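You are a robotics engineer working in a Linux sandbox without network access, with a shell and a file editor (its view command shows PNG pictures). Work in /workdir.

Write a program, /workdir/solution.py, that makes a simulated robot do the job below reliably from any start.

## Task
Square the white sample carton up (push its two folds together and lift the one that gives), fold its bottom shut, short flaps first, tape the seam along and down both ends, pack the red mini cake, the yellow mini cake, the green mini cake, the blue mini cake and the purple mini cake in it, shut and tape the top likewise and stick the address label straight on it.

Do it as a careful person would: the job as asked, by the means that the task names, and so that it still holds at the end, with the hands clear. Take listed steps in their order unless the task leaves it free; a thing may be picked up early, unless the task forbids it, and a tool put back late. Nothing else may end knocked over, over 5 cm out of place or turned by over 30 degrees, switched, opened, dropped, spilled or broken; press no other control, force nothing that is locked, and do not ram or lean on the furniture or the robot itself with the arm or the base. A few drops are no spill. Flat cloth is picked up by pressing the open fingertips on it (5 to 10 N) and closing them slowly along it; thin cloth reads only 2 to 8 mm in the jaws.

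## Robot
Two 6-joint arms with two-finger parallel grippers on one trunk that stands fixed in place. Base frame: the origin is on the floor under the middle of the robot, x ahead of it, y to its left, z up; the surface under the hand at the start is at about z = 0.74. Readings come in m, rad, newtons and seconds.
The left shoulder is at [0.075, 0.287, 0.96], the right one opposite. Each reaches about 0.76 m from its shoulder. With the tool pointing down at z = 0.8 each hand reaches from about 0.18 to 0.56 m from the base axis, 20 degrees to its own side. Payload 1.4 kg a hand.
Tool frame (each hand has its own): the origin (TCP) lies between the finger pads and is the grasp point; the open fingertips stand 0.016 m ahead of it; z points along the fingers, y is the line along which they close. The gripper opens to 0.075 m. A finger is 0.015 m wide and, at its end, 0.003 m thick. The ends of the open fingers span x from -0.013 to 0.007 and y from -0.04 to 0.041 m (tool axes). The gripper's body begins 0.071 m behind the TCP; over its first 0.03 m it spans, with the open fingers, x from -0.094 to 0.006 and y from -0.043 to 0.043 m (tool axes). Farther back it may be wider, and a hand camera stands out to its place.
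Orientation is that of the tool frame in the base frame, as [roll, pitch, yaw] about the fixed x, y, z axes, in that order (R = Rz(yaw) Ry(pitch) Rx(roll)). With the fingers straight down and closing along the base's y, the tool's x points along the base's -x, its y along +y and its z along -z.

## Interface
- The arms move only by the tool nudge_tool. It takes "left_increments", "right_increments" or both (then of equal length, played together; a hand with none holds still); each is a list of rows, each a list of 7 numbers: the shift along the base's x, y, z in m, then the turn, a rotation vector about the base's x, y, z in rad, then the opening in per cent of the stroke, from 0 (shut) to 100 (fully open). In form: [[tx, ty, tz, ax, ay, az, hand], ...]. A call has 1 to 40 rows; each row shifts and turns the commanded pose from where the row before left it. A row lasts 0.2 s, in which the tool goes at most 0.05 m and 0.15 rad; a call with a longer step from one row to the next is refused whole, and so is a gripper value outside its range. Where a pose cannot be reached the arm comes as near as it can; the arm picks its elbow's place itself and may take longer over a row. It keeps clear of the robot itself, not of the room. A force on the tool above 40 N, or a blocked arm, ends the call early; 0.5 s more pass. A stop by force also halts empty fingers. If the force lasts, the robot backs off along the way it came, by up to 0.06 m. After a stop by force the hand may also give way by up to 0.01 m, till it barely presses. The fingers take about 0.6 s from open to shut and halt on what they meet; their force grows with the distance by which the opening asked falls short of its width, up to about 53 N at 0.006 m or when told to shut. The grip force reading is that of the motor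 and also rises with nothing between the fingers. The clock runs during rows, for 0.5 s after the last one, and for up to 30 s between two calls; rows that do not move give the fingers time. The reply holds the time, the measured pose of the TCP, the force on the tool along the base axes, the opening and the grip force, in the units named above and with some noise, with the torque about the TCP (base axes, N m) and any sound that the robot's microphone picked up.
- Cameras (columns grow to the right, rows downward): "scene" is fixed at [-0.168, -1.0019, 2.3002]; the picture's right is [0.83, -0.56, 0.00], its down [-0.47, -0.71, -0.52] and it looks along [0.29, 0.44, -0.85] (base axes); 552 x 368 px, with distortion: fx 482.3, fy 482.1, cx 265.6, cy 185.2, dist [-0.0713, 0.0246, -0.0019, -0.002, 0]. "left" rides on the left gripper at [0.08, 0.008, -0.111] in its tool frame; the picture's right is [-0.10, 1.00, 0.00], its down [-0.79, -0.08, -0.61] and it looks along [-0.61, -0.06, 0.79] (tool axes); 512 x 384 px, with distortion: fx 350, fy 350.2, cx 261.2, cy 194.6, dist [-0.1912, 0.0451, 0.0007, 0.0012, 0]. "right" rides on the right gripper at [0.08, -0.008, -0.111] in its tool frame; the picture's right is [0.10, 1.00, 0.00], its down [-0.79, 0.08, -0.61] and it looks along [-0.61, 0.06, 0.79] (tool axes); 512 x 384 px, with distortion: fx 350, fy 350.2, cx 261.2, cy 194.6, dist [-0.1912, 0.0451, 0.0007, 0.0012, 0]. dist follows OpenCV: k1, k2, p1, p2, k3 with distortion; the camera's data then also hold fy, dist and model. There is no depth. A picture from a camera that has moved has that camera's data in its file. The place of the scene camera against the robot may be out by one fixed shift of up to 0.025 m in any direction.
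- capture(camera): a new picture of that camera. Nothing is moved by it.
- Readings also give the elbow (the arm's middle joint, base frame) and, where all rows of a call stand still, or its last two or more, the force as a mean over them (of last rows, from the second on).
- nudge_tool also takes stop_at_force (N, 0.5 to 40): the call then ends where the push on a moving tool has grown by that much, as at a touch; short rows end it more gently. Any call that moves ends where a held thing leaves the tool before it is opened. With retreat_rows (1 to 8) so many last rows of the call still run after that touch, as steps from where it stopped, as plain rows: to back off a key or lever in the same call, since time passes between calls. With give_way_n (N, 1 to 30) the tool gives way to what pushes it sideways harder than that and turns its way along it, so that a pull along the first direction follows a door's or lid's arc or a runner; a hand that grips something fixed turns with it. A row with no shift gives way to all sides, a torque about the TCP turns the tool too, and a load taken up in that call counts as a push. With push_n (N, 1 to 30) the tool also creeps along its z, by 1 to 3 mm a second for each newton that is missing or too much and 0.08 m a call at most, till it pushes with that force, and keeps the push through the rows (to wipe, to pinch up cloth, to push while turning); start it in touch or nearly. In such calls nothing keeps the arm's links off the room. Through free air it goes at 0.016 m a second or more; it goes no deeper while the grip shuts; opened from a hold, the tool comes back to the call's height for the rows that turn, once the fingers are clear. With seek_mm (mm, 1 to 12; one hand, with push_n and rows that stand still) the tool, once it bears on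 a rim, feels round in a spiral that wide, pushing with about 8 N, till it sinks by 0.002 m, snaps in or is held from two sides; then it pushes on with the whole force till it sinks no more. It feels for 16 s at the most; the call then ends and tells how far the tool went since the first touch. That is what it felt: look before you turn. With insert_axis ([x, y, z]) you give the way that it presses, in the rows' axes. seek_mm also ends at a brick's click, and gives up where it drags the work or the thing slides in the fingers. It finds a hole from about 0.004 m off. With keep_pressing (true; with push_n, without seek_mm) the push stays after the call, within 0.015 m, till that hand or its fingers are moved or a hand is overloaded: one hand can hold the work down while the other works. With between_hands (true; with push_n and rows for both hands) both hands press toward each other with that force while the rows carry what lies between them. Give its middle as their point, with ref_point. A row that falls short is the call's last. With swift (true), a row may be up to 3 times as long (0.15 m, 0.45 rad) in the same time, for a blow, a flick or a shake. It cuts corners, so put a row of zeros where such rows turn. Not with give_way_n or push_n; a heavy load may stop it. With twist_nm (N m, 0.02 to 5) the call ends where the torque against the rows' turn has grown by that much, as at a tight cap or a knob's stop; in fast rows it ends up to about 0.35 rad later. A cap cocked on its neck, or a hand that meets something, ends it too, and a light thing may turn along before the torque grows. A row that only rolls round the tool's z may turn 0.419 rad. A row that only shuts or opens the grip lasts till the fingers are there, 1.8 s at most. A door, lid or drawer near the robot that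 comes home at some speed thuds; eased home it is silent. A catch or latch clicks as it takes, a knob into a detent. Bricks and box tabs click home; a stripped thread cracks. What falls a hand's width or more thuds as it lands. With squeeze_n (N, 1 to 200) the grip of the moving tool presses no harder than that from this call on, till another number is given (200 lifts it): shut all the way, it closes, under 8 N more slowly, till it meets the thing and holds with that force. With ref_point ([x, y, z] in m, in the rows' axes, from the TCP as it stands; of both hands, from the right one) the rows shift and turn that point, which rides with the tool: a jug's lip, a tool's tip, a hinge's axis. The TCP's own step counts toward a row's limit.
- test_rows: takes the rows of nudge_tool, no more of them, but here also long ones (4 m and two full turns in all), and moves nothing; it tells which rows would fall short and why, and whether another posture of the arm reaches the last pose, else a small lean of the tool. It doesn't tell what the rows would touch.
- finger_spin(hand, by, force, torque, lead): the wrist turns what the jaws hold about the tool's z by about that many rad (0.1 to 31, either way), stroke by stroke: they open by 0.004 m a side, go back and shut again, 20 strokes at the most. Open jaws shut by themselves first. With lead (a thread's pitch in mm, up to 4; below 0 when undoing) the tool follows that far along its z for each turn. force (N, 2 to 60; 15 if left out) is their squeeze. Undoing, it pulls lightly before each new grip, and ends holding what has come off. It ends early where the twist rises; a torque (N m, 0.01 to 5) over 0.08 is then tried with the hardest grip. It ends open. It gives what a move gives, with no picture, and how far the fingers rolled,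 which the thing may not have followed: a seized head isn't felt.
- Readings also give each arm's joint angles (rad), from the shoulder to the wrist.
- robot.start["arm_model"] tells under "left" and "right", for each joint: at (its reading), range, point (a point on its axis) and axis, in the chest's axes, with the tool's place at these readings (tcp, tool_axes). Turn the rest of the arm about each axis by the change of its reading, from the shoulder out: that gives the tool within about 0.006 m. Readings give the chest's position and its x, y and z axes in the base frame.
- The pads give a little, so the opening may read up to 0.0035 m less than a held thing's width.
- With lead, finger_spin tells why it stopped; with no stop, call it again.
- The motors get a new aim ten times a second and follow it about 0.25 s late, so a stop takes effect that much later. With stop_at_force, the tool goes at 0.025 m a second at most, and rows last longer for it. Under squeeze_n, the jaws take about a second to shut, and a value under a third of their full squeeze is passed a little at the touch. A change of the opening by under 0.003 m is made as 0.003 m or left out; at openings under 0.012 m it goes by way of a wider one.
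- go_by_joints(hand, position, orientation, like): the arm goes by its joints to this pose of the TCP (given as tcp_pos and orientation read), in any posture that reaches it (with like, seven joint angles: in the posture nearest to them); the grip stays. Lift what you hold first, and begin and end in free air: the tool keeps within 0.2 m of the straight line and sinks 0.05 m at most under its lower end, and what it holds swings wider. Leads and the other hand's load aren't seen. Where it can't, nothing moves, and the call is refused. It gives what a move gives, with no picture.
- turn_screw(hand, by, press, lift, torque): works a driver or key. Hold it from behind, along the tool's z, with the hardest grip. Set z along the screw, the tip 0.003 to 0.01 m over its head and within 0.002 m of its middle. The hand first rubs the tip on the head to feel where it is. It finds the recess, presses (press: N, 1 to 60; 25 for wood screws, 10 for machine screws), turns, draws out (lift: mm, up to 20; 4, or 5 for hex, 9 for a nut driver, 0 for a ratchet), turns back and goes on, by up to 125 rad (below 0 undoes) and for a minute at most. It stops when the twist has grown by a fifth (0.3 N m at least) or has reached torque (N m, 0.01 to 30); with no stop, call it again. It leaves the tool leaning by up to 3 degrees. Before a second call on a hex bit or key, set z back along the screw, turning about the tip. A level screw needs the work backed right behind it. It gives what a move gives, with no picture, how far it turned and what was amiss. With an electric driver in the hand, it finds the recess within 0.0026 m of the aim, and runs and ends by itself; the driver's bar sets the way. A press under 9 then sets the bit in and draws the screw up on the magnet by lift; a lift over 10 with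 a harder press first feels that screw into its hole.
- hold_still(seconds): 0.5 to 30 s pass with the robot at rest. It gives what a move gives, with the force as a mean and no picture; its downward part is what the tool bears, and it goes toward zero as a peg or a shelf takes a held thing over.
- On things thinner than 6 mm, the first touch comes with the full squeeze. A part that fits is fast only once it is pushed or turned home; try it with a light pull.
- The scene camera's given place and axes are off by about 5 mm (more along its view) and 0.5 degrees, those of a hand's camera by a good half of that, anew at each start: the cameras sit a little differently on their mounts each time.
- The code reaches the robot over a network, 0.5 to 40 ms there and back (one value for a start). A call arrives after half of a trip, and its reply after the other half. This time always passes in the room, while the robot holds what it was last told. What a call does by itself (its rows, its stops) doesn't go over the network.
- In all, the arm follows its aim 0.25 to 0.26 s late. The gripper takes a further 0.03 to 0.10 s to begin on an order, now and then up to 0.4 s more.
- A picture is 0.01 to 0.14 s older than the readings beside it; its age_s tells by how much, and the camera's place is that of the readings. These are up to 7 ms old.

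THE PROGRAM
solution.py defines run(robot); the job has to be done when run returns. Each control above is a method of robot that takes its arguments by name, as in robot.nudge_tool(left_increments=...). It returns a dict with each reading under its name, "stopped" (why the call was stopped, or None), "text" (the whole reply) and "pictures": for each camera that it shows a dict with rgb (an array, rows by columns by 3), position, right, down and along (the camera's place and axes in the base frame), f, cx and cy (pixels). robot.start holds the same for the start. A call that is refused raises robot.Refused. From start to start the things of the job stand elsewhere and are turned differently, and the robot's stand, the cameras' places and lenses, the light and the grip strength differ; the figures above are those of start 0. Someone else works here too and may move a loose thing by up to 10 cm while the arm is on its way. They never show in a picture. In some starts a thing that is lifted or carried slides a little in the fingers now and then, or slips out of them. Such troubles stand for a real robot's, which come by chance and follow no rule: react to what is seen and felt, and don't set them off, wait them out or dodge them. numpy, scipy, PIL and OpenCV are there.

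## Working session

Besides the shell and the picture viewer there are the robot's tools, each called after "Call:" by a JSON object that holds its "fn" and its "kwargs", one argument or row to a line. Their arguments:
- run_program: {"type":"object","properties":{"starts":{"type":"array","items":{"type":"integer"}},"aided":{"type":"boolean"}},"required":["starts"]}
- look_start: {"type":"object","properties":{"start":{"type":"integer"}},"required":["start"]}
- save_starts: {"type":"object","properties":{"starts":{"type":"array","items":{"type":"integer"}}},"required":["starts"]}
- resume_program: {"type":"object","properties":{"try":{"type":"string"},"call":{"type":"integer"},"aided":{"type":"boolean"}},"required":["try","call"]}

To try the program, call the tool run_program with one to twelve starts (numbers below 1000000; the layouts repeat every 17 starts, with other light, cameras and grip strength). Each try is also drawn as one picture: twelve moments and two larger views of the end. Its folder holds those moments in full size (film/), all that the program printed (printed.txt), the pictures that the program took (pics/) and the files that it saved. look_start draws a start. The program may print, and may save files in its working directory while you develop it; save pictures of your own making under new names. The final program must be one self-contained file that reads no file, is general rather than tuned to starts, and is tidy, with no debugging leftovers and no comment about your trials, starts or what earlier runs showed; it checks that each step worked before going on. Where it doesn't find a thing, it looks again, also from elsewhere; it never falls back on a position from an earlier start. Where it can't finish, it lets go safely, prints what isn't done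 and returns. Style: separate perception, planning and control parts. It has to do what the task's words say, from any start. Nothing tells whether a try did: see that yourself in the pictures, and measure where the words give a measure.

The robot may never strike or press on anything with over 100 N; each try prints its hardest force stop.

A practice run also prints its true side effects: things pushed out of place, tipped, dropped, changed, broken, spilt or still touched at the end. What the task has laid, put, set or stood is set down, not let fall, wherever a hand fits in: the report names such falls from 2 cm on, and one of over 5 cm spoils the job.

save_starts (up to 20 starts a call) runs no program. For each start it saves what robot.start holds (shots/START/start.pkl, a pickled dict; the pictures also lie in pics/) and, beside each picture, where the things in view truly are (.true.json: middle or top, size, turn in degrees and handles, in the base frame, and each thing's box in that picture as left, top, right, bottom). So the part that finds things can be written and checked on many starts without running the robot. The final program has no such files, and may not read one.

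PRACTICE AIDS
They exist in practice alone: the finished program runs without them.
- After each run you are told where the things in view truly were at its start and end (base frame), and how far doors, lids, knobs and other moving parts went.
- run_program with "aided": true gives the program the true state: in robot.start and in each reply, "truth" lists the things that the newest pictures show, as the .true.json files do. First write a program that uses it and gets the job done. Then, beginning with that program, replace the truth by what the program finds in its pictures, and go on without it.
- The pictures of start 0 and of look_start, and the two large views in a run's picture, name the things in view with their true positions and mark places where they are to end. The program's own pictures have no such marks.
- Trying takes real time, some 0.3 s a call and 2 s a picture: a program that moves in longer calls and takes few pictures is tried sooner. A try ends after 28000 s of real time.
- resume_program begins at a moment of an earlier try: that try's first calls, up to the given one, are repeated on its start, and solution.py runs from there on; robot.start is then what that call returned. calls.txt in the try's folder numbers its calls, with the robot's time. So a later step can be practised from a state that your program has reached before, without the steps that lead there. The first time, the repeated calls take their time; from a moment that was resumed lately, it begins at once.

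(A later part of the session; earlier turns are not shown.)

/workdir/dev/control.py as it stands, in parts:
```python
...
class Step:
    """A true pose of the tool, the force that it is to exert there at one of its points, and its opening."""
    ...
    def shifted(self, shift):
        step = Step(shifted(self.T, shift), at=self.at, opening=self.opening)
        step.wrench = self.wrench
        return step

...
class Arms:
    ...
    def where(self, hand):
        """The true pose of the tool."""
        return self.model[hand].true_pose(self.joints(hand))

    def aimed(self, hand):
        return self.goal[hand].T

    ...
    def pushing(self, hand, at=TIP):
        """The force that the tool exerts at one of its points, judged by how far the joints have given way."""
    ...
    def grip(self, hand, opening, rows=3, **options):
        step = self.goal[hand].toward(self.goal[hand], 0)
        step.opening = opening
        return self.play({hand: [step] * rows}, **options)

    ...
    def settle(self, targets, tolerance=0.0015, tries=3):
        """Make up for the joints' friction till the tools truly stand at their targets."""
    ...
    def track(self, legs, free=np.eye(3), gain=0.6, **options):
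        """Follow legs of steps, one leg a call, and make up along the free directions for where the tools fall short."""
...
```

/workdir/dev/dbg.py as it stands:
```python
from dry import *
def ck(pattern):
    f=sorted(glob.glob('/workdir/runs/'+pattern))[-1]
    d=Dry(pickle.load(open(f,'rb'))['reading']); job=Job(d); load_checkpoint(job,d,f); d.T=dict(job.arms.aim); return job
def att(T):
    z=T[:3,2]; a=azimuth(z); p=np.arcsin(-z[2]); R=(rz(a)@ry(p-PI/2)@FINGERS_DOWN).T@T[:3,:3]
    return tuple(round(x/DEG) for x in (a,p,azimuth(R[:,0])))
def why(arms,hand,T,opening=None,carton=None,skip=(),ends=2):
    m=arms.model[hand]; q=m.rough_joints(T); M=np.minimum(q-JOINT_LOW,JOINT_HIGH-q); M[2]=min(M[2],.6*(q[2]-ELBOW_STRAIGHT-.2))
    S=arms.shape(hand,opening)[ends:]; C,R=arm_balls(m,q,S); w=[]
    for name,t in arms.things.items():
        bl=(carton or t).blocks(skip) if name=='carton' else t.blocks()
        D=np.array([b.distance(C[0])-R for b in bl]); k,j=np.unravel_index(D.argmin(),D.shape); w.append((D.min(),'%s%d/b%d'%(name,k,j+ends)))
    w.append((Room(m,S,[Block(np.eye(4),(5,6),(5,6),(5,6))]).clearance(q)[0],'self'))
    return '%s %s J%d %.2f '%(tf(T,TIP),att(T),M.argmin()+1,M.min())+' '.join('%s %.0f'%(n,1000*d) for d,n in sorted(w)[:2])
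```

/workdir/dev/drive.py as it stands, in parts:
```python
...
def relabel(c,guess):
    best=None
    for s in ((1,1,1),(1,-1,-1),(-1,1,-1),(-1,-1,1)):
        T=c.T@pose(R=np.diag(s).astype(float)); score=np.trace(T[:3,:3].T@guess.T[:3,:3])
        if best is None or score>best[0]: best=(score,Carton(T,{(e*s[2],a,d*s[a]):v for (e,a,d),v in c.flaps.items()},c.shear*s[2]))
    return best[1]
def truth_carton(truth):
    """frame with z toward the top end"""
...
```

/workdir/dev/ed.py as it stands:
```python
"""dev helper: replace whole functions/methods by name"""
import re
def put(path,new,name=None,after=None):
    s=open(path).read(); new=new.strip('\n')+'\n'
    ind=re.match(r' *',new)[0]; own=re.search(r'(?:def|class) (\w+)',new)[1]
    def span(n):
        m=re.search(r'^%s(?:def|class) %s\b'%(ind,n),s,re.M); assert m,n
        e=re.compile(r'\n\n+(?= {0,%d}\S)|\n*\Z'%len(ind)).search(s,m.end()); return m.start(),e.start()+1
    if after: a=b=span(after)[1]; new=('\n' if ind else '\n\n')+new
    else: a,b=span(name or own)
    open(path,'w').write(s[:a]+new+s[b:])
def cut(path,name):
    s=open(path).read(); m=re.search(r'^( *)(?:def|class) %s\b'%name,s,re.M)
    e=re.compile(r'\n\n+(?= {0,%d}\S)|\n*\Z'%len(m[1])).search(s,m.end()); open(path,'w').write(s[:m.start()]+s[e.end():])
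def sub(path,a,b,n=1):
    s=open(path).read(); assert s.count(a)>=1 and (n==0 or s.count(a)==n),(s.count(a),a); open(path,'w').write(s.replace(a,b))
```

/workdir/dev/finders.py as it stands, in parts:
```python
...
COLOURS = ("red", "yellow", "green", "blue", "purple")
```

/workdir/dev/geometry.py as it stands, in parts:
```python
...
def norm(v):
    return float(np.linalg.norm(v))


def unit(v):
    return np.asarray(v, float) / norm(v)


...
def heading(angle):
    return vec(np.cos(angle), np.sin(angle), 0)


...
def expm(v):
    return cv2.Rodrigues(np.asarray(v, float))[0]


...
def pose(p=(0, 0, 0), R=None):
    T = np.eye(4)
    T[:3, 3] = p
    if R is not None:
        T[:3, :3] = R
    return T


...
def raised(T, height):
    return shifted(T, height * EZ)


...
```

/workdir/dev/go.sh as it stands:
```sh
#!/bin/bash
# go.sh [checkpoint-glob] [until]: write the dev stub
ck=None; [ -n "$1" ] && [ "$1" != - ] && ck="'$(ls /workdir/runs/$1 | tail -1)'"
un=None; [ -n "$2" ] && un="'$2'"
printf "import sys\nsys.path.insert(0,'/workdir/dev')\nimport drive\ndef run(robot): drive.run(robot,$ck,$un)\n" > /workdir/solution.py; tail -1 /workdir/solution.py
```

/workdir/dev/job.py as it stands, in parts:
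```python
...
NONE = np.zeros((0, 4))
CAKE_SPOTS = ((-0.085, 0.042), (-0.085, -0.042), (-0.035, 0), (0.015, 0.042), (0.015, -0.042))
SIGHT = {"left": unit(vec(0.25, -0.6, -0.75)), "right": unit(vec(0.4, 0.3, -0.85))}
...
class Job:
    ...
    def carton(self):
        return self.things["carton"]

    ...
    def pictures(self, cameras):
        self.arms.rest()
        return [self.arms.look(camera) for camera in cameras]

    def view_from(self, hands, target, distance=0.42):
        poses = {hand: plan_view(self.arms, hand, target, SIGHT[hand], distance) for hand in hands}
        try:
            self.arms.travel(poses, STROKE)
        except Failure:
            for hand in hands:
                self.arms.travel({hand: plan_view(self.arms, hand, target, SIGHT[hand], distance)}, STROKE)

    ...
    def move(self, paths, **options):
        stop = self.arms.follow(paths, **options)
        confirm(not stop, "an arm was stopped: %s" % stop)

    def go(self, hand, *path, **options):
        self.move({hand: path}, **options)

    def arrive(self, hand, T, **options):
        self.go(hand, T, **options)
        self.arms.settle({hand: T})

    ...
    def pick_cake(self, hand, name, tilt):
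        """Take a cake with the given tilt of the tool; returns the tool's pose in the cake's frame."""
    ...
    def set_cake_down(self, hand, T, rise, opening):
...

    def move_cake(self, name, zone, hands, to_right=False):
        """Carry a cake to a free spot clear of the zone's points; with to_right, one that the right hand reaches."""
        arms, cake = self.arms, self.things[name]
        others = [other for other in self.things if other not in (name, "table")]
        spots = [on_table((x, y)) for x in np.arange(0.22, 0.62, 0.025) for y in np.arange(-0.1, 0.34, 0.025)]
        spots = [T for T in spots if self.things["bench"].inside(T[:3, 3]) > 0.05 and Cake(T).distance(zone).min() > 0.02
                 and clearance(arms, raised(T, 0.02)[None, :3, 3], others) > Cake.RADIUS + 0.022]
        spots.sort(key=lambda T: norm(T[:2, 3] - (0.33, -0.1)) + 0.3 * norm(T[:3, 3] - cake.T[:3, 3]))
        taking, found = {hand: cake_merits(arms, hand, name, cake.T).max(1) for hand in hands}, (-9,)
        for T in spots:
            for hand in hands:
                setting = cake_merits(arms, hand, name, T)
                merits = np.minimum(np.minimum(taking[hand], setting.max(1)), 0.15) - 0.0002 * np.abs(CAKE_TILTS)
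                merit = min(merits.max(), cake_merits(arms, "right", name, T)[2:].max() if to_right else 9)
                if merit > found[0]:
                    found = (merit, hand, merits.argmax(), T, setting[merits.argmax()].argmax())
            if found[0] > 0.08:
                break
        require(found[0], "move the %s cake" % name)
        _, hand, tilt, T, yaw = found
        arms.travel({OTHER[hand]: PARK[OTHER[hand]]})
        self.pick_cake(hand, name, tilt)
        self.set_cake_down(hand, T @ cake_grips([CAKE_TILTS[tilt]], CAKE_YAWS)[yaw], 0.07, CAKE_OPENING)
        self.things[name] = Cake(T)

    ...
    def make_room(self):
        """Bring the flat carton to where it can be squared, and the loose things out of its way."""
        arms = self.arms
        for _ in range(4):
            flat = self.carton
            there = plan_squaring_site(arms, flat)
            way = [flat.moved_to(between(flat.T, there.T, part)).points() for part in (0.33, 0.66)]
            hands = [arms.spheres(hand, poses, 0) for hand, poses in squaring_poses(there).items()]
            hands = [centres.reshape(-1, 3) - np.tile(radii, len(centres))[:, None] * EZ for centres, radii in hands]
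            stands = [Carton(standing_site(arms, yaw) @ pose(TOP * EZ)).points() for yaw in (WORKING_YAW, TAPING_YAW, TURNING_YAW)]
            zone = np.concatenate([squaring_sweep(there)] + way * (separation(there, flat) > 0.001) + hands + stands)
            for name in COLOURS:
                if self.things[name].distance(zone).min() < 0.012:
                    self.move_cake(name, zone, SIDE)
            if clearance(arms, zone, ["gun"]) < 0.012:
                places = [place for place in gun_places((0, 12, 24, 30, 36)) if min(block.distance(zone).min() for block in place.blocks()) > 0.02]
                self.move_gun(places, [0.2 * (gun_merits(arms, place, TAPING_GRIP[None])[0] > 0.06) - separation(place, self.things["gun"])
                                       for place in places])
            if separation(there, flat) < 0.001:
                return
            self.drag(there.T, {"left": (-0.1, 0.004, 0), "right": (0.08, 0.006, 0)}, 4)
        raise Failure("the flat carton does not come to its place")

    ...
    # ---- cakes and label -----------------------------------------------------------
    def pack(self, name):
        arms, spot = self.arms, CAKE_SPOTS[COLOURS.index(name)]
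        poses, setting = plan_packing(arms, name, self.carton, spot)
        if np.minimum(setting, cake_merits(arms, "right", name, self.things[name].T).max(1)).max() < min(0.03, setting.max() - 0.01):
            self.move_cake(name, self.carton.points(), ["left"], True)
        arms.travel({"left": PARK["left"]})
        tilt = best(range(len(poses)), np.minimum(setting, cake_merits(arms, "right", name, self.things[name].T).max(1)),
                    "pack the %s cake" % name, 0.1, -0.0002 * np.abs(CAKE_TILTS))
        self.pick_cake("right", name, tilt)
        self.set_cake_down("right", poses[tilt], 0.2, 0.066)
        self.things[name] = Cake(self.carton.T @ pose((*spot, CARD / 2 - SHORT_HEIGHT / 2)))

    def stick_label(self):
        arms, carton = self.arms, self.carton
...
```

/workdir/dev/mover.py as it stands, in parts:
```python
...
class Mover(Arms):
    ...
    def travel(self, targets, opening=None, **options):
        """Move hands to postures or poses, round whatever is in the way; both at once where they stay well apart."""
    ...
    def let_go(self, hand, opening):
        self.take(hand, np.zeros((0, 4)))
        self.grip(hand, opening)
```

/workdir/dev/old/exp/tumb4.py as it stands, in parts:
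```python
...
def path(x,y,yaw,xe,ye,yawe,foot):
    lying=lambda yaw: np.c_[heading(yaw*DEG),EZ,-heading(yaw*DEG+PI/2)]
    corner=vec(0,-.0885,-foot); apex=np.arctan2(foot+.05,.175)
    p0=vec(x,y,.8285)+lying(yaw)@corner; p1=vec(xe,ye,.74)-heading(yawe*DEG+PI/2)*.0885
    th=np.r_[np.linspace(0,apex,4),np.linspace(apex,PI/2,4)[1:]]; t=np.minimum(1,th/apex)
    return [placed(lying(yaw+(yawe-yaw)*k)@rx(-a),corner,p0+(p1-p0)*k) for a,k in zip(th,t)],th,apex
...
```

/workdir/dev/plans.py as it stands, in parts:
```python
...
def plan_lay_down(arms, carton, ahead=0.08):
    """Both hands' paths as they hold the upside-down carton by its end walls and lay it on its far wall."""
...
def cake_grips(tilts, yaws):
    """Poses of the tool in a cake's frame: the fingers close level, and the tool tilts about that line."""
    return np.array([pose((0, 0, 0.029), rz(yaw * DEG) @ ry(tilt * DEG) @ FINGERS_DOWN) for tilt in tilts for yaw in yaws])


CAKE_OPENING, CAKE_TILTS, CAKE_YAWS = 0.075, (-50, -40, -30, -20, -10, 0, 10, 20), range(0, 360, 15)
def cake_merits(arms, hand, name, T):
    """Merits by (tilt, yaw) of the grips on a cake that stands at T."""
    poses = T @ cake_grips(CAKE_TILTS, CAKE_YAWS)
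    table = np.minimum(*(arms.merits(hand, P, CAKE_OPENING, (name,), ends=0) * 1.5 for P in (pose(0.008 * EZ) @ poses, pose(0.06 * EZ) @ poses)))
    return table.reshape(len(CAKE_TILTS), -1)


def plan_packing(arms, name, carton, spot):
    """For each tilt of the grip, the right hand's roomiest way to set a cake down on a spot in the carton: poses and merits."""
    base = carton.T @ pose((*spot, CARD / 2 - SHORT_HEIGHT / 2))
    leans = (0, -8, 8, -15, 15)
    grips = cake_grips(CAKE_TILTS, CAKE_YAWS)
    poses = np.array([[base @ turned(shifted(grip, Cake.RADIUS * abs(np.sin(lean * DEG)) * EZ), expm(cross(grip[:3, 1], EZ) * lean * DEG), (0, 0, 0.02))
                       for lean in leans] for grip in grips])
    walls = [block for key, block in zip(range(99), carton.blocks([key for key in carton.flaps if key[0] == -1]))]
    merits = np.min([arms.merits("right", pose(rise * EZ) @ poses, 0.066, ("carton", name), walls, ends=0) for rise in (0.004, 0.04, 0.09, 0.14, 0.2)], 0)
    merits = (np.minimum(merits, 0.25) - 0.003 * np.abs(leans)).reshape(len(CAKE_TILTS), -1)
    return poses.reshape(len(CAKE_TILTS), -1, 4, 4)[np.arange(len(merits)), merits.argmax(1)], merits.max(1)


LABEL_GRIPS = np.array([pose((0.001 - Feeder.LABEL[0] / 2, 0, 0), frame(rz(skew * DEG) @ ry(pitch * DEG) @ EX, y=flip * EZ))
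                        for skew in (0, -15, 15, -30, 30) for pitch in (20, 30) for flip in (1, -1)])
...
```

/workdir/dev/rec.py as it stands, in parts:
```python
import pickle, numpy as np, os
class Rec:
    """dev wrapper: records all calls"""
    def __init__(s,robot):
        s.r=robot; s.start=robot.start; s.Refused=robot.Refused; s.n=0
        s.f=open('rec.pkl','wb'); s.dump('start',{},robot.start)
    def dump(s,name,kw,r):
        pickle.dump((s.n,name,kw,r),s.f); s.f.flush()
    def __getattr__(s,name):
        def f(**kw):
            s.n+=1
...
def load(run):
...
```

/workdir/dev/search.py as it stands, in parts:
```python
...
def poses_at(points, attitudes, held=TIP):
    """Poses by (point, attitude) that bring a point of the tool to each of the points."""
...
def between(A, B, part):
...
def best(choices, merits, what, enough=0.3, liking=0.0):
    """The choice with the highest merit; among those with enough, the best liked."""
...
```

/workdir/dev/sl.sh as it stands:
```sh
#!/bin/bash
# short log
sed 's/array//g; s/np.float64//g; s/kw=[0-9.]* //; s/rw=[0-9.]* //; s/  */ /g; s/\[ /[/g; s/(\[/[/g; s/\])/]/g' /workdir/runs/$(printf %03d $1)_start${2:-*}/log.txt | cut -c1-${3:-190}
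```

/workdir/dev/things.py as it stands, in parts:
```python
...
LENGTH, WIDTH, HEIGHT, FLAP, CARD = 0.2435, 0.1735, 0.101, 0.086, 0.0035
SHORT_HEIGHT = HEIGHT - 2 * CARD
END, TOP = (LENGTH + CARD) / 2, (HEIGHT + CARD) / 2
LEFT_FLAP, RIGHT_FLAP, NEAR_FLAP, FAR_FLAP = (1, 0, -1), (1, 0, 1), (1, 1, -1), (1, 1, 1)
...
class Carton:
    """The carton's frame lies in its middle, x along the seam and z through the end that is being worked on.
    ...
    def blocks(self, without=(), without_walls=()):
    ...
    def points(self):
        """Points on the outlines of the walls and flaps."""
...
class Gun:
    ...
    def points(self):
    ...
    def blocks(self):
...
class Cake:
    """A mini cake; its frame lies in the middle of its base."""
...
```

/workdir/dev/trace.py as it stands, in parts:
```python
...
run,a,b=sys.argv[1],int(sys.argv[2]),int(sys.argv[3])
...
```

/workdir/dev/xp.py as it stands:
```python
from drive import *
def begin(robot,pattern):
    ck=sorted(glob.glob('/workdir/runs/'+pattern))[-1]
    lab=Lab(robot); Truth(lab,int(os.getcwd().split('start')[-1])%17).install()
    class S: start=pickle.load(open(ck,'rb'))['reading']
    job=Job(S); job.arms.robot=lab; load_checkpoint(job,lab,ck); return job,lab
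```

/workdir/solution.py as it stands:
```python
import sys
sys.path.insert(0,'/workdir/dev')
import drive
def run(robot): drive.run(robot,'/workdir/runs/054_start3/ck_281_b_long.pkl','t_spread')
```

```bash
cd /workdir/dev && cat > /tmp/e.py <<'E'
from ed import *
put('plans.py','''def plan_packing(arms, name, carton, spot):
    """For each tilt of the grip, the right hand's roomiest way to lower a cake into the carton and slide it along the floor to its spot.
    Returns paths of the tool and their merits."""
    first, last, y = spot
    leans = np.array([pose((0, 0, 0.02 + 0.022 * np.sin(lean * DEG)), expm(heading(way) * lean * DEG)) @ pose((0, 0, -0.02))
                      for lean, count in ((0, 1), (8, 6), (15, 8)) for way in np.arange(count) * 2 * PI / count])
    held = leans[None] @ cake_grips(CAKE_TILTS, CAKE_YAWS)[:, None]
    paths = np.array([carton.T @ pose(vec(*place) + FLOOR * EZ) @ held for place in (
        (0.7 * first, 0, 0.12), (first, y, 0.052), (first, y, 0.006), (last, y, 0.004), (last, y, 0.04))])
    walls = carton.blocks([key for key in carton.flaps if key[0] == -1])
    merits = np.min([arms.merits("right", poses, 0.066, ("carton", name), walls, ends=0) for poses in paths], 0)
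    merits = (np.minimum(merits, 0.25) + leans[:, 2, 2] - 1).reshape(len(CAKE_TILTS), -1)
    return paths.reshape(len(paths), len(merits), -1, 4, 4).swapaxes(0, 1)[np.arange(len(merits)), :, merits.argmax(1)], merits.max(1)
''')
sub('things.py','END, TOP = (LENGTH + CARD) / 2, (HEIGHT + CARD) / 2','END, TOP, FLOOR = (LENGTH + CARD) / 2, (HEIGHT + CARD) / 2, (CARD - SHORT_HEIGHT) / 2')
sub('job.py','CAKE_SPOTS = ((-0.085, 0.042), (-0.085, -0.042), (-0.035, 0), (0.015, 0.042), (0.015, -0.042))',
 'CAKE_SPOTS = ((-0.076, -0.08, 0.04), (-0.076, -0.08, -0.04), (-0.012, -0.028, 0.04), (-0.012, -0.028, -0.04), (0.028, 0.012, 0))')
put('job.py','''    def set_cake_down(self, hand, path, opening):
        """The path leads from free air to above the place, down, along to the place, and up again."""
        arms, (entry, above, low, there, clear) = self.arms, path
        arms.travel({hand: entry}, speed=0.16, turn=0.55)
        self.arrive(hand, above, speed=0.1)
        arms.bias[hand] = (arms.aimed(hand) - above)[:3, 3]
        arms.track([{hand: [Step(T)]} for T in (low, there, raised(there, -0.004))], speed=0.06)
        arms.let_go(hand, opening)
        self.go(hand, clear, entry, speed=0.1)
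        arms.grip(hand, opening, 1, squeeze_n=200)
''')
sub('job.py','''def move_cake(self, name, zone, hands, to_right=False):
        """Carry a cake to a free spot clear of the zone's points; with to_right, one that the right hand reaches."""''','''def move_cake(self, name, zone, tilts=None):
        """Carry a cake to a free spot clear of the zone's points, where the right hand can take it with one of the tilts, if any are given."""''')
sub('job.py','cake.T).max(1) for hand in hands}','cake.T).max(1) for hand in SIDE}')
sub('job.py','''            for hand in hands:
                setting''','''            for hand in [hand for hand in SIDE if taking[hand].max() > found[0]]:
                setting''')
sub('job.py','name, T)[2:].max() if to_right else 9)','name, T)[tilts].max() if tilts is not None else 9)')
sub('job.py','''        self.set_cake_down(hand, T @ cake_grips([CAKE_TILTS[tilt]], CAKE_YAWS)[yaw], 0.07, CAKE_OPENING)
''','''        there = T @ cake_grips([CAKE_TILTS[tilt]], CAKE_YAWS)[yaw]
        self.set_cake_down(hand, [raised(there, height) for height in (0.07, 0.04, 0.008, 0.004, 0.04)], CAKE_OPENING)
''')
sub('job.py','self.move_cake(name, zone, SIDE)','self.move_cake(name, zone)')
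put('job.py','''    def pack(self, name):
        arms, spot = self.arms, CAKE_SPOTS[COLOURS.index(name)]
        paths, setting = plan_packing(arms, name, self.carton, spot)
        enough = min(0.09, setting.max() - 0.02)
        if np.minimum(setting, cake_merits(arms, "right", name, self.things[name].T).max(1) + 0.04).max() < enough:
            self.move_cake(name, self.carton.points(), setting > enough)
        arms.travel({"left": PARK["left"]})
        tilt = best(range(len(paths)), np.minimum(setting, cake_merits(arms, "right", name, self.things[name].T).max(1) + 0.04),
                    "pack the %s cake" % name, 0.2, -0.0002 * np.abs(CAKE_TILTS))
        self.pick_cake("right", name, tilt)
        self.set_cake_down("right", paths[tilt], 0.066)
        self.things[name] = Cake(self.carton.T @ pose((*spot[1:], FLOOR)))
''')
E
./py /tmp/e.py; LOW=.9 python dry.py /workdir/runs/056_start3/ck_331_b_tape.pkl - 2>&1 | sed 's/; look [0-9.]*//g' | tail -30; ./go.sh '056_start3/ck_331*'
```

```text
lay         38s cpu 1.4 drag the carton 0.25; lay the carton down 0.34
stand2      20s cpu 0.8 stand the carton up 0.46
t_spread    25s cpu 0.7 spread the long flaps 0.10
red         27s cpu 0.8 pack the red cake 0.20; take the red cake 0.16
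yellow      22s cpu 0.9 pack the yellow cake 0.07; take the yellow cake 0.28
green       22s cpu 0.9 pack the green cake 0.13; take the green cake 0.25
blue        47s cpu 2.1 move the blue cake 0.09; take the blue cake 0.14; pack the blue cake 0.10; take the blue cake 0.09
purple      47s cpu 1.4 move the purple cake 0.14; take the purple cake 0.35; pack the purple cake 0.06; take the purple cake 0.17
t_short     43s cpu 0.8 fold a flap 0.38; crease a flap 0.24
t_far       47s cpu 0.6 fold a flap 0.23; fold a flap 0.16
t_long      36s cpu 0.6 fold a flap 0.13; press on the carton 0.35
t_tape      88s cpu 1.3 tape the seam 0.24; take the tape gun 0.12; hold the carton 0.28
label       66s cpu 1.1 look 0.22; take the label 0.45; press on the carton 0.54; press on the carton 0.40; press on the carton 0.38; press on the carton 0.42
home        14s cpu 0.2 move the tape gun 0.37; take the tape gun 0.37
total 542 s
def run(robot): drive.run(robot,'/workdir/runs/056_start3/ck_331_b_tape.pkl',None)
```

Call:
{"fn": "resume_program", "kwargs": {
  "try": "056_start3",
  "call": 331,
  "aided": true
}}

```text
start 3: the program ran to its end; ended at 579 s after 29 calls; force stops 0; side effects: none; picture: runs/057_start3/film.png
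truly, at the start (base frame, m): white sample carton middle [0.372, -0.214, 0.742], turned -88.0 degrees; mini cake middle [0.294, 0.19, 0.76], turned 18.0 degrees; white sample carton inside top [0.327, -0.216, 0.828], turned -88.0 degrees; mini cake middle [0.327, 0.031, 0.76], turned -106.0 degrees; mini cake middle [0.42, -0.016, 0.76], turned -171.0 degrees; mini cake middle [0.541, -0.087, 0.76], turned 9.0 degrees; mini cake middle [0.376, 0.221, 0.76], turned -108.0 degrees; address label middle [0.537, 0.071, 0.815], turned -88.0 degrees; white sample carton left bottom flap middle [0.28, -0.183, 0.749], turned to 0.0 degrees (shut 90.0, open 0.0); white sample carton left wall middle [0.37, -0.179, 0.749], turned to 2.0 degrees (shut 90.0, open 0.0); white sample carton front bottom flap middle [0.278, -0.218, 0.742], turned to 0.0 degrees (shut 90.0, open 0.0); white sample carton left top flap middle [0.46, -0.175, 0.749], turned to 0.0 degrees (shut 90.0, open 0.0); white sample carton front top flap middle [0.465, -0.21, 0.742], turned to 0.0 degrees (shut 90.0, open 0.0); white sample carton back bottom flap middle [0.285, -0.388, 0.752], turned to 0.0 degrees (shut 90.0, open 0.0); white sample carton back wall middle [0.379, -0.384, 0.752], turned to 178.0 degrees (shut 90.0, open 0.0); white sample carton right bottom flap middle [0.29, -0.423, 0.745], turned to -0.0 degrees (shut 90.0, open 0.0)
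truly, at the end (base frame, m): white sample carton middle [0.364, -0.237, 0.876], turned -94.0 degrees; mini cake middle [0.294, 0.19, 0.76], turned 18.0 degrees; white sample carton inside top [0.45, -0.243, 0.921], turned -94.0 degrees; mini cake middle [0.327, 0.031, 0.76], turned -106.0 degrees; mini cake middle [0.42, 0.05, 0.76], turned 174.0 degrees; mini cake middle [0.546, -0.051, 0.76], turned 9.0 degrees; mini cake middle [0.376, 0.221, 0.76], turned -108.0 degrees; address label middle [0.537, 0.071, 0.815], turned -88.0 degrees; white sample carton left bottom flap middle [0.454, -0.168, 0.923], turned to 90.0 degrees (shut 90.0, open 0.0); white sample carton right bottom flap middle [0.446, -0.325, 0.921], turned to 92.5 degrees (shut 90.0, open 0.0); white sample carton front bottom flap middle [0.407, -0.24, 0.927], turned to 90.2 degrees (shut 90.0, open 0.0); white sample carton left wall middle [0.459, -0.125, 0.876], turned to 87.9 degrees (shut 90.0, open 0.0); white sample carton back bottom flap middle [0.493, -0.252, 0.927], turned to 90.3 degrees (shut 90.0, open 0.0); white sample carton right wall middle [0.441, -0.368, 0.876], turned to 87.9 degrees (shut 90.0, open 0.0); white sample carton back wall middle [0.536, -0.255, 0.876], turned to 92.1 degrees (shut 90.0, open 0.0); white sample carton left top flap middle [0.459, -0.125, 0.787], turned to 0.8 degrees (shut 90.0, open 0.0)
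truly, parts that move: white sample carton left bottom flap turns from 90 (shut) to 0 (open) degrees: 0 at the start, 0 to 90 on the way, 90 at the end; white sample carton left wall turns from 90 (shut) to 0 (open) degrees: 2 at the start, 2 to 87.9 on the way, 87.9 at the end; white sample carton front bottom flap turns from 90 (shut) to 0 (open) degrees: 0 at the start, 0 to 90.3 on the way, 90.2 at the end; white sample carton left top flap turns from 90 (shut) to 0 (open) degrees: 0 at the start, 0 to 0.8 on the way, 0.8 at the end; white sample carton front top flap turns from 90 (shut) to 0 (open) degrees: 0 at the start, -0.5 to 0.5 on the way, 0 at the end; white sample carton back bottom flap turns from 90 (shut) to 0 (open) degrees: 0 at the start, 0 to 90.3 on the way, 90.3 at the end; white sample carton back wall turns from 90 (shut) to 0 (open) degrees: 178 at the start, 92.1 to 178 on the way, 92.1 at the end; white sample carton right bottom flap turns from 90 (shut) to 0 (open) degrees: -0 at the start, -0 to 92.6 on the way, 92.5 at the end
FAILED 357 unexpected
```

```bash
cd /workdir/dev && python trace.py 57_3 333 353 | sed 's/z\[-\?0\. -\?0\. 1\.\]//; s/ shear.*x^/ /'; cat > /tmp/t.py <<'E'
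from dbg import *
j=ck('056_start3/ck_331*'); a=j.arms; c=pickle.load(open(sorted(glob.glob('/workdir/runs/057_start3/see*carton*'))[0],'rb'))['true']; a.things['carton']=c
paths,m,_=plan_lay_down(a,c); print(m)
for h in SIDE:
    for T in paths[h]: print(h,why(a,h,T,0)[:52], round(np.arccos(abs(T[:3,2]@c.T[:3,0]))/DEG))
E
./py /tmp/t.py
```

```text
333 l*[396 -163 977] w0 r[482 -325 972] w0 [0.439 -0.244 0.876] yaw -61.3  0
334 l*[392 -158 925] w0 r*[477 -325 926] w0 [0.439 -0.244 0.876] yaw -61.3  0
335 l*[405 -152 925] w0 r*[464 -331 926] w0 [0.438 -0.246 0.876] yaw -67.4  0
336 l*[428 -145 926] w0 r*[436 -334 926] w0 [0.434 -0.244 0.876] yaw -82.2  0
337 l*[449 -145 926] w0 r*[410 -331 926] w0 [0.432 -0.245 0.876] yaw -96.1  0
338 l*[448 -145 971] w0 r*[410 -329 960] w0 [0.432 -0.245 0.876] yaw -96.1  0
339 l*[380 -80 1084] w75 r*[304 -245 1035] w75 [0.432 -0.245 0.876] yaw -96.1  0
340 l[380 -80 1084] w75 r[304 -246 1035] w75 [0.432 -0.245 0.876] yaw -96.1  0
344 l*[389 -79 854] w0 r*[352 -395 851] w0 [0.432 -0.244 0.876] yaw -96.1  -0
345 l*[380 -104 849] w0 r*[352 -371 845] w0 [0.432 -0.244 0.876] yaw -96.1  -0
346 l*[382 -106 849] w0 r*[353 -368 848] w0 [0.432 -0.244 0.876] yaw -96.1  -0
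347 l*[379 -115 852] w0 r*[353 -359 850] w0 [0.432 -0.245 0.876] yaw -95.6  -0
348 l*[400 -119 885] w0 r*[374 -361 893] w0 [0.433 -0.245 0.876] yaw -94.7  -0
349 l*[407 -132 947] w0 r*[384 -351 947] w0 [0.433 -0.246 0.876] yaw -94.7  -0
350 l*[406 -135 955] w0 r*[387 -349 947] w0 [0.433 -0.246 0.876] yaw -94.7  -0
351 l*[456 -150 929] w0 r*[436 -353 926] w0 [0.449 -0.248 0.876] yaw -94.7  -0
352 l*[464 -91 891] w0 r*[432 -403 903] w0 [0.45 -0.246 0.876] yaw -94.2  0
353 l*[424 -88 1051] w74 r*[364 -335 1064] w75 [0.45 -0.246 0.876] yaw -94.1  -0
0.2659194856945279
left [ 0.381 -0.115  0.848] (-89, 24, 77) J6 0.32 carton6 25
left [ 0.4   -0.117  0.893] (-89, 24, 57) J6 0.64 carton6 25
left [ 0.412 -0.118  0.938] (-89, 24, 22) J5 0.77 carton9 25
left [ 0.412 -0.118  0.94 ] (-89, 24, 2) J5 0.76 carton9/ 25
left [ 0.46  -0.123  0.898] (-89, 24, -13) J3 0.64 carton 25
right [ 0.354 -0.36   0.848] (59, 23, 10) J6 0.24 carton4/ 33
right [ 0.374 -0.363  0.893] (59, 23, 30) J5 0.40 carton4/ 33
right [ 0.386 -0.364  0.938] (59, 23, 65) J4 0.29 carton9/ 33
right [ 0.386 -0.364  0.94 ] (59, 23, 85) J4 0.29 carton9/ 33
right [ 0.434 -0.369  0.898] (59, 23, 100) J5 0.39 carton4 33
```

```bash
cd /workdir/dev && cat > x2.py <<'E'
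from xp import *
def run(robot):
    job,lab=begin(robot,'057_start3/ck_357*'); arms=job.arms; h='right'
    now=lambda: relabel(truth_carton(lab.now)[0],Carton(pose(R=rz(-1.5))))
    job.pictures(['scene']); job.things['carton']=now()
    arms.travel({'left':PARK['left']}); k=0
    for tilt,az in [(0,0)]+[(t,a) for a in (0,45,90,135,180) for t in (12,24,34,45)]:
        c=job.things['carton']=now(); P=c.at(0,.04,TOP+.001)
        n=rz(az*DEG)@ry(tilt*DEG)@EZ; R0=Rotation.align_vectors([-EZ],[n])[0].as_matrix()
        poses=poses_at([P],np.array([rz(a*DEG)@R0 for a in range(0,360,15)]))[0]
        T=poses[np.minimum(arms.merits(h,poses,0,('carton',)),arms.merits(h,pose(.03*EZ)@poses,0,('carton',))).argmax()]
        arms.travel({h:raised(T,.03)},0); out=[]
        job.go(h,T,Step(T,-4*EZ),speed=.06)
        for d in (vec(0,.025,0),vec(0,-.01,0),vec(.02,0,0),vec(-.012,0,0)):
            a,b=tf(arms.where(h),TIP),now().at(0,.04,TOP)
            job.go(h,Step(shifted(T,d),-4*EZ+1.5*unit(d)),speed=.05)
            da,db=tf(arms.where(h),TIP)-a,now().at(0,.04,TOP)-b; out.append('%d/%d'%(1000*db@unit(da),1000*norm(da)))
        log('FRIC',tilt,az,' '.join(out),'z %.1f'%(1000*(tf(arms.where(h),TIP)[2]-P[2]+.001)))
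        W=arms.where(h); job.go(h,W,raised(W,.03))
E
printf "import sys\nsys.path.insert(0,'/workdir/dev')\nfrom x2 import run\n" > ../solution.py; ls ../runs/057_start3/ck*
```

```text
../runs/057_start3/ck_357_b_tape_failed.pkl
```

Call:
{"fn": "resume_program", "kwargs": {
  "try": "057_start3",
  "call": 357,
  "aided": true
}}

```text
start 3: the program ran to its end; ended at 792 s after 150 calls; force stops 0; side effects: none; picture: runs/058_start3/film.png
truly, at the start (base frame, m): white sample carton middle [0.372, -0.214, 0.742], turned -88.0 degrees; mini cake middle [0.294, 0.19, 0.76], turned 18.0 degrees; white sample carton inside top [0.327, -0.216, 0.828], turned -88.0 degrees; mini cake middle [0.327, 0.031, 0.76], turned -106.0 degrees; mini cake middle [0.42, -0.016, 0.76], turned -171.0 degrees; mini cake middle [0.541, -0.087, 0.76], turned 9.0 degrees; mini cake middle [0.376, 0.221, 0.76], turned -108.0 degrees; address label middle [0.537, 0.071, 0.815], turned -88.0 degrees; white sample carton left bottom flap middle [0.28, -0.183, 0.749], turned to 0.0 degrees (shut 90.0, open 0.0); white sample carton left wall middle [0.37, -0.179, 0.749], turned to 2.0 degrees (shut 90.0, open 0.0); white sample carton front bottom flap middle [0.278, -0.218, 0.742], turned to 0.0 degrees (shut 90.0, open 0.0); white sample carton left top flap middle [0.46, -0.175, 0.749], turned to 0.0 degrees (shut 90.0, open 0.0); white sample carton front top flap middle [0.465, -0.21, 0.742], turned to 0.0 degrees (shut 90.0, open 0.0); white sample carton back bottom flap middle [0.285, -0.388, 0.752], turned to 0.0 degrees (shut 90.0, open 0.0); white sample carton back wall middle [0.379, -0.384, 0.752], turned to 178.0 degrees (shut 90.0,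 open 0.0); white sample carton right bottom flap middle [0.29, -0.423, 0.745], turned to -0.0 degrees (shut 90.0, open 0.0)
truly, at the end (base frame, m): white sample carton middle [0.224, -0.282, 0.872], turned -88.0 degrees; mini cake middle [0.294, 0.19, 0.76], turned 18.0 degrees; white sample carton inside top [0.31, -0.279, 0.919], turned -88.0 degrees; mini cake middle [0.327, 0.031, 0.76], turned -106.0 degrees; mini cake middle [0.42, 0.05, 0.76], turned 174.0 degrees; mini cake middle [0.546, -0.051, 0.76], turned 9.0 degrees; mini cake middle [0.376, 0.221, 0.76], turned -108.0 degrees; address label middle [0.537, 0.071, 0.815], turned -88.0 degrees; white sample carton back bottom flap middle [0.353, -0.284, 0.926], turned to 90.1 degrees (shut 90.0, open 0.0); white sample carton right bottom flap middle [0.313, -0.361, 0.92], turned to 92.1 degrees (shut 90.0, open 0.0); white sample carton front bottom flap middle [0.266, -0.28, 0.924], turned to 90.1 degrees (shut 90.0, open 0.0); white sample carton back wall middle [0.398, -0.283, 0.876], turned to 92.1 degrees (shut 90.0, open 0.0); white sample carton left bottom flap middle [0.306, -0.204, 0.921], turned to 89.8 degrees (shut 90.0, open 0.0); white sample carton right wall middle [0.314, -0.404, 0.874], turned to 87.9 degrees (shut 90.0, open 0.0); white sample carton left wall middle [0.308, -0.16, 0.874], turned to 87.9 degrees (shut 90.0, open 0.0); white sample carton back top flap middle [0.399, -0.283, 0.783], turned to 1.5 degrees (shut 90.0, open 0.0)
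truly, parts that move: white sample carton left bottom flap turns from 90 (shut) to 0 (open) degrees: 0 at the start, 0 to 90 on the way, 89.8 at the end; white sample carton left wall turns from 90 (shut) to 0 (open) degrees: 2 at the start, 2 to 87.9 on the way, 87.9 at the end; white sample carton front bottom flap turns from 90 (shut) to 0 (open) degrees: 0 at the start, 0 to 90.2 on the way, 90.1 at the end; white sample carton left top flap turns from 90 (shut) to 0 (open) degrees: 0 at the start, 0 to 0.8 on the way, 0.8 at the end; white sample carton front top flap turns from 90 (shut) to 0 (open) degrees: 0 at the start, 0 to 0 on the way, 0 at the end; white sample carton back bottom flap turns from 90 (shut) to 0 (open) degrees: 0 at the start, 0 to 90.3 on the way, 90.1 at the end; white sample carton back wall turns from 90 (shut) to 0 (open) degrees: 178 at the start, 92.1 to 178 on the way, 92.1 at the end; white sample carton right bottom flap turns from 90 (shut) to 0 (open) degrees: -0 at the start, -0 to 92.6 on the way, 92.1 at the end
```

```bash
cd /workdir/dev && ./sl.sh 58 3 | tail -24
```

```text
FRIC 0 0 24/26 29/33 12/21 29/31 z -3.0
FRIC 12 0 22/25 26/31 20/20 29/30 z -1.6
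FRIC 24 0 22/24 27/31 18/18 30/31 z -0.2
FRIC 34 0 23/24 25/30 19/19 29/30 z -0.1
FRIC 45 0 23/24 27/31 8/16 26/26 z 1.3
FRIC 12 45 22/25 31/34 18/20 29/30 z -2.1
FRIC 24 45 20/23 29/33 17/18 28/29 z -1.0
FRIC 34 45 20/23 28/32 17/18 31/31 z -0.8
FRIC 45 45 22/23 28/31 16/17 26/26 z 0.3
FRIC 12 90 21/24 31/35 19/20 30/31 z -3.0
FRIC 24 90 23/25 31/35 16/17 28/29 z -3.2
FRIC 34 90 24/26 31/35 16/19 27/28 z -2.1
FRIC 45 90 23/25 31/34 18/19 25/26 z -2.0
FRIC 12 135 21/23 31/34 17/18 29/30 z -2.1
FRIC 24 135 24/25 30/33 15/16 26/27 z -1.2
FRIC 34 135 23/23 30/32 17/18 26/27 z -0.3
FRIC 45 135 19/20 21/24 11/15 22/25 z 0.4
FRIC 12 180 22/25 27/34 19/21 26/28 z -2.2
FRIC 24 180 21/23 29/33 16/17 26/27 z -0.7
FRIC 34 180 22/24 29/33 15/16 26/28 z 0.1
FRIC 45 180 18/19 20/26 14/16 9/15 z 14.6
```

```bash
cd /workdir/dev && cat > x3.py <<'E'
from xp import *
def run(robot):
    job,lab=begin(robot,'057_start3/ck_357*'); arms=job.arms
    now=lambda: relabel(truth_carton(lab.now)[0],Carton(pose(R=rz(-1.5))))
    for force,n in ((5,8),(5,1),(9,3)):
        job.pictures(['scene']); c=job.things['carton']=now()
        paths,merit,_=plan_lay_down(arms,c); log('ATT',force,[(att(p[0]),round(np.arccos(abs(p[0][:3,2]@c.T[:3,0]))/DEG)) for p in paths.values()])
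        inward = {hand: side * c.T[:3, 0] for hand, side in SIDE.items()}
        arms.travel({hand: shifted(path[0], -0.035 * inward[hand]) for hand, path in paths.items()}, 0)
        near = {hand: shifted(path[0], -0.008 * inward[hand]) for hand, path in paths.items()}
        job.move({hand: [T] for hand, T in near.items()}, speed=0.05); arms.settle(near, 0.002)
        for hand in SIDE: arms.bias[hand] = arms.aimed(hand)[:3, 3] - near[hand][:3, 3]
        for part in list(np.linspace(0,1,n+1))+[1,.5,0]:
            arms.track([{hand: [Step(between(path[0],path[1],part), force * inward[hand])] for hand, path in paths.items()}],c.T[:3, 1:3].T, speed=0.05)
            k=now(); log('L %.2f'%part,*[(1000*tf(inv(k.T)@arms.where(h),TIP)).round() for h in SIDE],'tilt %.1f'%(np.arccos(k.T[2,2])/DEG),*[(c.T[:3,:3].T@arms.pushing(h)).round(1) for h in SIDE])
        job.move({hand: [path[0], shifted(path[0], -0.035 * inward[hand])] for hand, path in paths.items()}, speed=0.05)
E
printf "import sys\nsys.path.insert(0,'/workdir/dev')\nfrom x3 import run\n" > ../solution.py
```

```text
(no output)
```

Call:
{"fn": "resume_program", "kwargs": {
  "try": "057_start3",
  "call": 357,
  "aided": true
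}}

```text
start 3: the program crashed; ended at 580 s after 2 calls; force stops 0; side effects: none; picture: runs/059_start3/film.png
truly, at the start (base frame, m): white sample carton middle [0.372, -0.214, 0.742], turned -88.0 degrees; mini cake middle [0.294, 0.19, 0.76], turned 18.0 degrees; white sample carton inside top [0.327, -0.216, 0.828], turned -88.0 degrees; mini cake middle [0.327, 0.031, 0.76], turned -106.0 degrees; mini cake middle [0.42, -0.016, 0.76], turned -171.0 degrees; mini cake middle [0.541, -0.087, 0.76], turned 9.0 degrees; mini cake middle [0.376, 0.221, 0.76], turned -108.0 degrees; address label middle [0.537, 0.071, 0.815], turned -88.0 degrees; white sample carton left bottom flap middle [0.28, -0.183, 0.749], turned to 0.0 degrees (shut 90.0, open 0.0); white sample carton left wall middle [0.37, -0.179, 0.749], turned to 2.0 degrees (shut 90.0, open 0.0); white sample carton front bottom flap middle [0.278, -0.218, 0.742], turned to 0.0 degrees (shut 90.0, open 0.0); white sample carton left top flap middle [0.46, -0.175, 0.749], turned to 0.0 degrees (shut 90.0, open 0.0); white sample carton front top flap middle [0.465, -0.21, 0.742], turned to 0.0 degrees (shut 90.0, open 0.0); white sample carton back bottom flap middle [0.285, -0.388, 0.752], turned to 0.0 degrees (shut 90.0, open 0.0); white sample carton back wall middle [0.379, -0.384, 0.752], turned to 178.0 degrees (shut 90.0, open 0.0); white sample carton right bottom flap middle [0.29, -0.423, 0.745], turned to -0.0 degrees (shut 90.0, open 0.0)
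truly, at the end (base frame, m): white sample carton middle [0.364, -0.237, 0.876], turned -94.0 degrees; mini cake middle [0.294, 0.19, 0.76], turned 18.0 degrees; white sample carton inside top [0.45, -0.243, 0.921], turned -94.0 degrees; mini cake middle [0.327, 0.031, 0.76], turned -106.0 degrees; mini cake middle [0.42, 0.05, 0.76], turned 174.0 degrees; mini cake middle [0.546, -0.051, 0.76], turned 9.0 degrees; mini cake middle [0.376, 0.221, 0.76], turned -108.0 degrees; address label middle [0.537, 0.071, 0.815], turned -88.0 degrees; white sample carton left bottom flap middle [0.454, -0.168, 0.923], turned to 90.0 degrees (shut 90.0, open 0.0); white sample carton right bottom flap middle [0.446, -0.325, 0.921], turned to 92.5 degrees (shut 90.0, open 0.0); white sample carton front bottom flap middle [0.407, -0.24, 0.927], turned to 90.2 degrees (shut 90.0, open 0.0); white sample carton left wall middle [0.459, -0.125, 0.876], turned to 87.9 degrees (shut 90.0, open 0.0); white sample carton back bottom flap middle [0.493, -0.252, 0.927], turned to 90.3 degrees (shut 90.0, open 0.0); white sample carton right wall middle [0.441, -0.368, 0.876], turned to 87.9 degrees (shut 90.0, open 0.0); white sample carton back wall middle [0.536, -0.255, 0.876], turned to 92.1 degrees (shut 90.0, open 0.0); white sample carton left top flap middle [0.459, -0.125, 0.787], turned to 0.8 degrees (shut 90.0, open 0.0)
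truly, parts that move: white sample carton left bottom flap turns from 90 (shut) to 0 (open) degrees: 0 at the start, 0 to 90 on the way, 90 at the end; white sample carton left wall turns from 90 (shut) to 0 (open) degrees: 2 at the start, 2 to 87.9 on the way, 87.9 at the end; white sample carton front bottom flap turns from 90 (shut) to 0 (open) degrees: 0 at the start, 0 to 90.2 on the way, 90.2 at the end; white sample carton left top flap turns from 90 (shut) to 0 (open) degrees: 0 at the start, 0 to 0.8 on the way, 0.8 at the end; white sample carton front top flap turns from 90 (shut) to 0 (open) degrees: 0 at the start, 0 to 0 on the way, 0 at the end; white sample carton back bottom flap turns from 90 (shut) to 0 (open) degrees: 0 at the start, 0 to 90.3 on the way, 90.3 at the end; white sample carton back wall turns from 90 (shut) to 0 (open) degrees: 178 at the start, 92.1 to 178 on the way, 92.1 at the end; white sample carton right bottom flap turns from 90 (shut) to 0 (open) degrees: -0 at the start, -0 to 92.5 on the way, 92.5 at the end
Traceback (most recent call last):
  File "/workdir/dev/x3.py", line 7, in run
    paths,merit,_=plan_lay_down(arms,c); log('ATT',force,[(att(p[0]),round(np.arccos(abs(p[0][:3,2]@c.T[:3,0]))/DEG)) for p in paths.values()])
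                                                           ^^^
NameError: name 'att' is not defined
```

```bash
cd /workdir/dev && ./sl.sh 59 3 | tail -32
```

```text
sed: can't read /workdir/runs/059_start3/log.txt: No such file or directory
```

```bash
cd /workdir/dev && sed -i 's/^from drive import \*/from dbg import */' xp.py && python -c "import x3; print(x3.att)"
```

```text
<function att at 0x7f54c3495080>
```

Call:
{"fn": "resume_program", "kwargs": {
  "try": "057_start3",
  "call": 357,
  "aided": true
}}

```text
start 3: the program ran to its end; ended at 627 s after 42 calls; force stops 0; side effects: none; picture: runs/060_start3/film.png
truly, at the start (base frame, m): white sample carton middle [0.372, -0.214, 0.742], turned -88.0 degrees; mini cake middle [0.294, 0.19, 0.76], turned 18.0 degrees; white sample carton inside top [0.327, -0.216, 0.828], turned -88.0 degrees; mini cake middle [0.327, 0.031, 0.76], turned -106.0 degrees; mini cake middle [0.42, -0.016, 0.76], turned -171.0 degrees; mini cake middle [0.541, -0.087, 0.76], turned 9.0 degrees; mini cake middle [0.376, 0.221, 0.76], turned -108.0 degrees; address label middle [0.537, 0.071, 0.815], turned -88.0 degrees; white sample carton left bottom flap middle [0.28, -0.183, 0.749], turned to 0.0 degrees (shut 90.0, open 0.0); white sample carton left wall middle [0.37, -0.179, 0.749], turned to 2.0 degrees (shut 90.0, open 0.0); white sample carton front bottom flap middle [0.278, -0.218, 0.742], turned to 0.0 degrees (shut 90.0, open 0.0); white sample carton left top flap middle [0.46, -0.175, 0.749], turned to 0.0 degrees (shut 90.0, open 0.0); white sample carton front top flap middle [0.465, -0.21, 0.742], turned to 0.0 degrees (shut 90.0, open 0.0); white sample carton back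 bottom flap middle [0.285, -0.388, 0.752], turned to 0.0 degrees (shut 90.0, open 0.0); white sample carton back wall middle [0.379, -0.384, 0.752], turned to 178.0 degrees (shut 90.0, open 0.0); white sample carton right bottom flap middle [0.29, -0.423, 0.745], turned to -0.0 degrees (shut 90.0, open 0.0)
truly, at the end (base frame, m): white sample carton middle [0.365, -0.235, 0.876], turned -96.0 degrees; mini cake middle [0.294, 0.19, 0.76], turned 18.0 degrees; white sample carton inside top [0.452, -0.244, 0.921], turned -96.0 degrees; mini cake middle [0.546, -0.051, 0.76], turned 9.0 degrees; white sample carton right wall middle [0.439, -0.369, 0.876], turned to 87.9 degrees (shut 90.0, open 0.0); white sample carton left wall middle [0.464, -0.126, 0.876], turned to 87.9 degrees (shut 90.0, open 0.0); white sample carton left top flap middle [0.464, -0.127, 0.787], turned to 0.8 degrees (shut 90.0, open 0.0); white sample carton right top flap middle [0.439, -0.369, 0.787], turned to 0.0 degrees (shut 90.0, open 0.0); white sample carton right bottom flap middle [0.445, -0.326, 0.921], turned to 92.4 degrees (shut 90.0, open 0.0); white sample carton left bottom flap middle [0.458, -0.169, 0.923], turned to 89.9 degrees (shut 90.0, open 0.0); white sample carton front top flap middle [0.366, -0.235, 0.783], turned to 0.2 degrees (shut 90.0, open 0.0); white sample carton front bottom flap middle [0.408, -0.24, 0.927], turned to 90.2 degrees (shut 90.0, open 0.0); white sample carton back bottom flap middle [0.495, -0.255, 0.927], turned to 90.2 degrees (shut 90.0, open 0.0); white sample carton back wall middle [0.537, -0.259, 0.876], turned to 92.1 degrees (shut 90.0, open 0.0); label feeder middle [0.563, 0.072, 0.777], turned -88.0 degrees; white sample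 carton back top flap middle [0.537, -0.259, 0.783], turned to 0.7 degrees (shut 90.0, open 0.0)
truly, parts that move: white sample carton left bottom flap turns from 90 (shut) to 0 (open) degrees: 0 at the start, 0 to 90 on the way, 89.9 at the end; white sample carton left wall turns from 90 (shut) to 0 (open) degrees: 2 at the start, 2 to 87.9 on the way, 87.9 at the end; white sample carton front bottom flap turns from 90 (shut) to 0 (open) degrees: 0 at the start, 0 to 90.2 on the way, 90.2 at the end; white sample carton left top flap turns from 90 (shut) to 0 (open) degrees: 0 at the start, 0 to 0.8 on the way, 0.8 at the end; white sample carton front top flap turns from 90 (shut) to 0 (open) degrees: 0 at the start, -0.8 to 0.2 on the way, 0.2 at the end; white sample carton back bottom flap turns from 90 (shut) to 0 (open) degrees: 0 at the start, 0 to 90.3 on the way, 90.2 at the end; white sample carton back wall turns from 90 (shut) to 0 (open) degrees: 178 at the start, 92.1 to 178 on the way, 92.1 at the end; white sample carton right bottom flap turns from 90 (shut) to 0 (open) degrees: -0 at the start, -0 to 92.5 on the way, 92.4 at the end
```

```bash
cd /workdir/dev && ./sl.sh 60 3 | tail -32
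```

```text
ATT 5 [((-88, 24, 46), 25), ((62, 23, 71), 33)]
L 0.00 [-125. -66. -26.] [121. -65. -27.] tilt 0.0 [7.5 1.8 -2. ] [-5. 0.1 -0.2]
L 0.12 [-124. -62. -24.] [122. -64. -24.] tilt 0.0 [5.2 0.4 -0.4] [-5. -0. 0.2]
L 0.25 [-124. -62. -25.] [122. -60. -19.] tilt 0.0 [3.2 -0.5 1. ] [-4.2 -0.5 0.9]
L 0.38 [-124. -56. -17.] [122. -57. -12.] tilt 0.0 [2.2 -1.3 1.6] [-4.3 -0.3 0.7]
L 0.50 [-124. -53. -8.] [122. -55. -6.] tilt 0.0 [2.2 -1.4 1.9] [-4.1 -0.2 0.7]
L 0.62 [-124. -51. -1.] [122. -51. -0.] tilt 0.1 [2.4 -1.2 1.7] [-3.9 -0.4 1. ]
L 0.75 [-123. -49. 6.] [122. -50. 5.] tilt 0.0 [2.6 -1.1 1.6] [-3.7 -0.4 1.1]
L 0.88 [-124. -46. 10.] [122. -47. 12.] tilt 0.0 [2.6 -1.2 1.8] [-4. -0.1 0.8]
L 1.00 [-123. -43. 17.] [123. -45. 18.] tilt 0.0 [2.3 -1.3 1.8] [-4.5 0.1 0.5]
L 1.00 [-123. -43. 17.] [123. -45. 18.] tilt 0.0 [2.3 -1.3 1.8] [-4.6 0.2 0.4]
L 0.50 [-123. -51. 3.] [122. -51. -1.] tilt 0.1 [5.2 0.1 0. ] [-3.6 -0.1 0.3]
L 0.00 [-123. -60. -16.] [122. -63. -25.] tilt 0.0 [8. 1.4 -1.9] [-3.6 -0.3 0.1]
ATT 5 [((-76, 18, 77), 25), ((62, 23, 71), 33)]
L 0.00 [-124. -69. -26.] [122. -67. -27.] tilt 0.0 [9.9 4.1 -2.4] [-4.5 0. 0.3]
L 1.00 [-124. -50. 5.] [123. -50. 14.] tilt 0.0 [5.1 0.5 -0. ] [-4.2 -0.1 1. ]
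L 1.00 [-123. -49. 11.] [123. -49. 16.] tilt 0.0 [3.3 -0.7 0.8] [-4.3 -0.2 1. ]
L 0.50 [-122. -48. 15.] [122. -55. -2.] tilt 0.0 [7.4 1.5 -1.5] [-3.4 -0.6 0.9]
L 0.00 [-121. -47. 14.] [122. -64. -23.] tilt 0.0 [7.8 0.4 -3.9] [-4.3 -0.1 0. ]
ATT 9 [((-101, 24, -48), 25), ((62, 23, 71), 33)]
L 0.00 [-123. -66. -24.] [120. -66. -24.] tilt 0.0 [8.8 -0. -0.6] [-8.6 0.5 -0.4]
L 0.33 [-121. -62. -12.] [121. -58. -15.] tilt 0.0 [8.2 -0.5 -0.3] [-7.5 -0.2 0.9]
L 0.67 [-121. -56. 2.] [121. -51. -0.] tilt 0.0 [7.8 -0.8 0. ] [-7.8 -0.3 0.9]
L 1.00 [-121. -49. 15.] [121. -44. 16.] tilt 0.0 [7.5 -1.1 0.1] [-7.7 -0. 0.9]
L 1.00 [-121. -49. 15.] [122. -44. 17.] tilt 0.0 [7.5 -1.1 0.2] [-7.8 0.1 0.8]
L 0.50 [-121. -58. -10.] [121. -52. -2.] tilt 0.0 [9.5 -0.7 -0.2] [-6.5 0.1 0.7]
L 0.00 [-122. -71. -33.] [120. -61. -22.] tilt 0.0 [9.5 -0.5 0.2] [-6.6 0.1 0.2]
```

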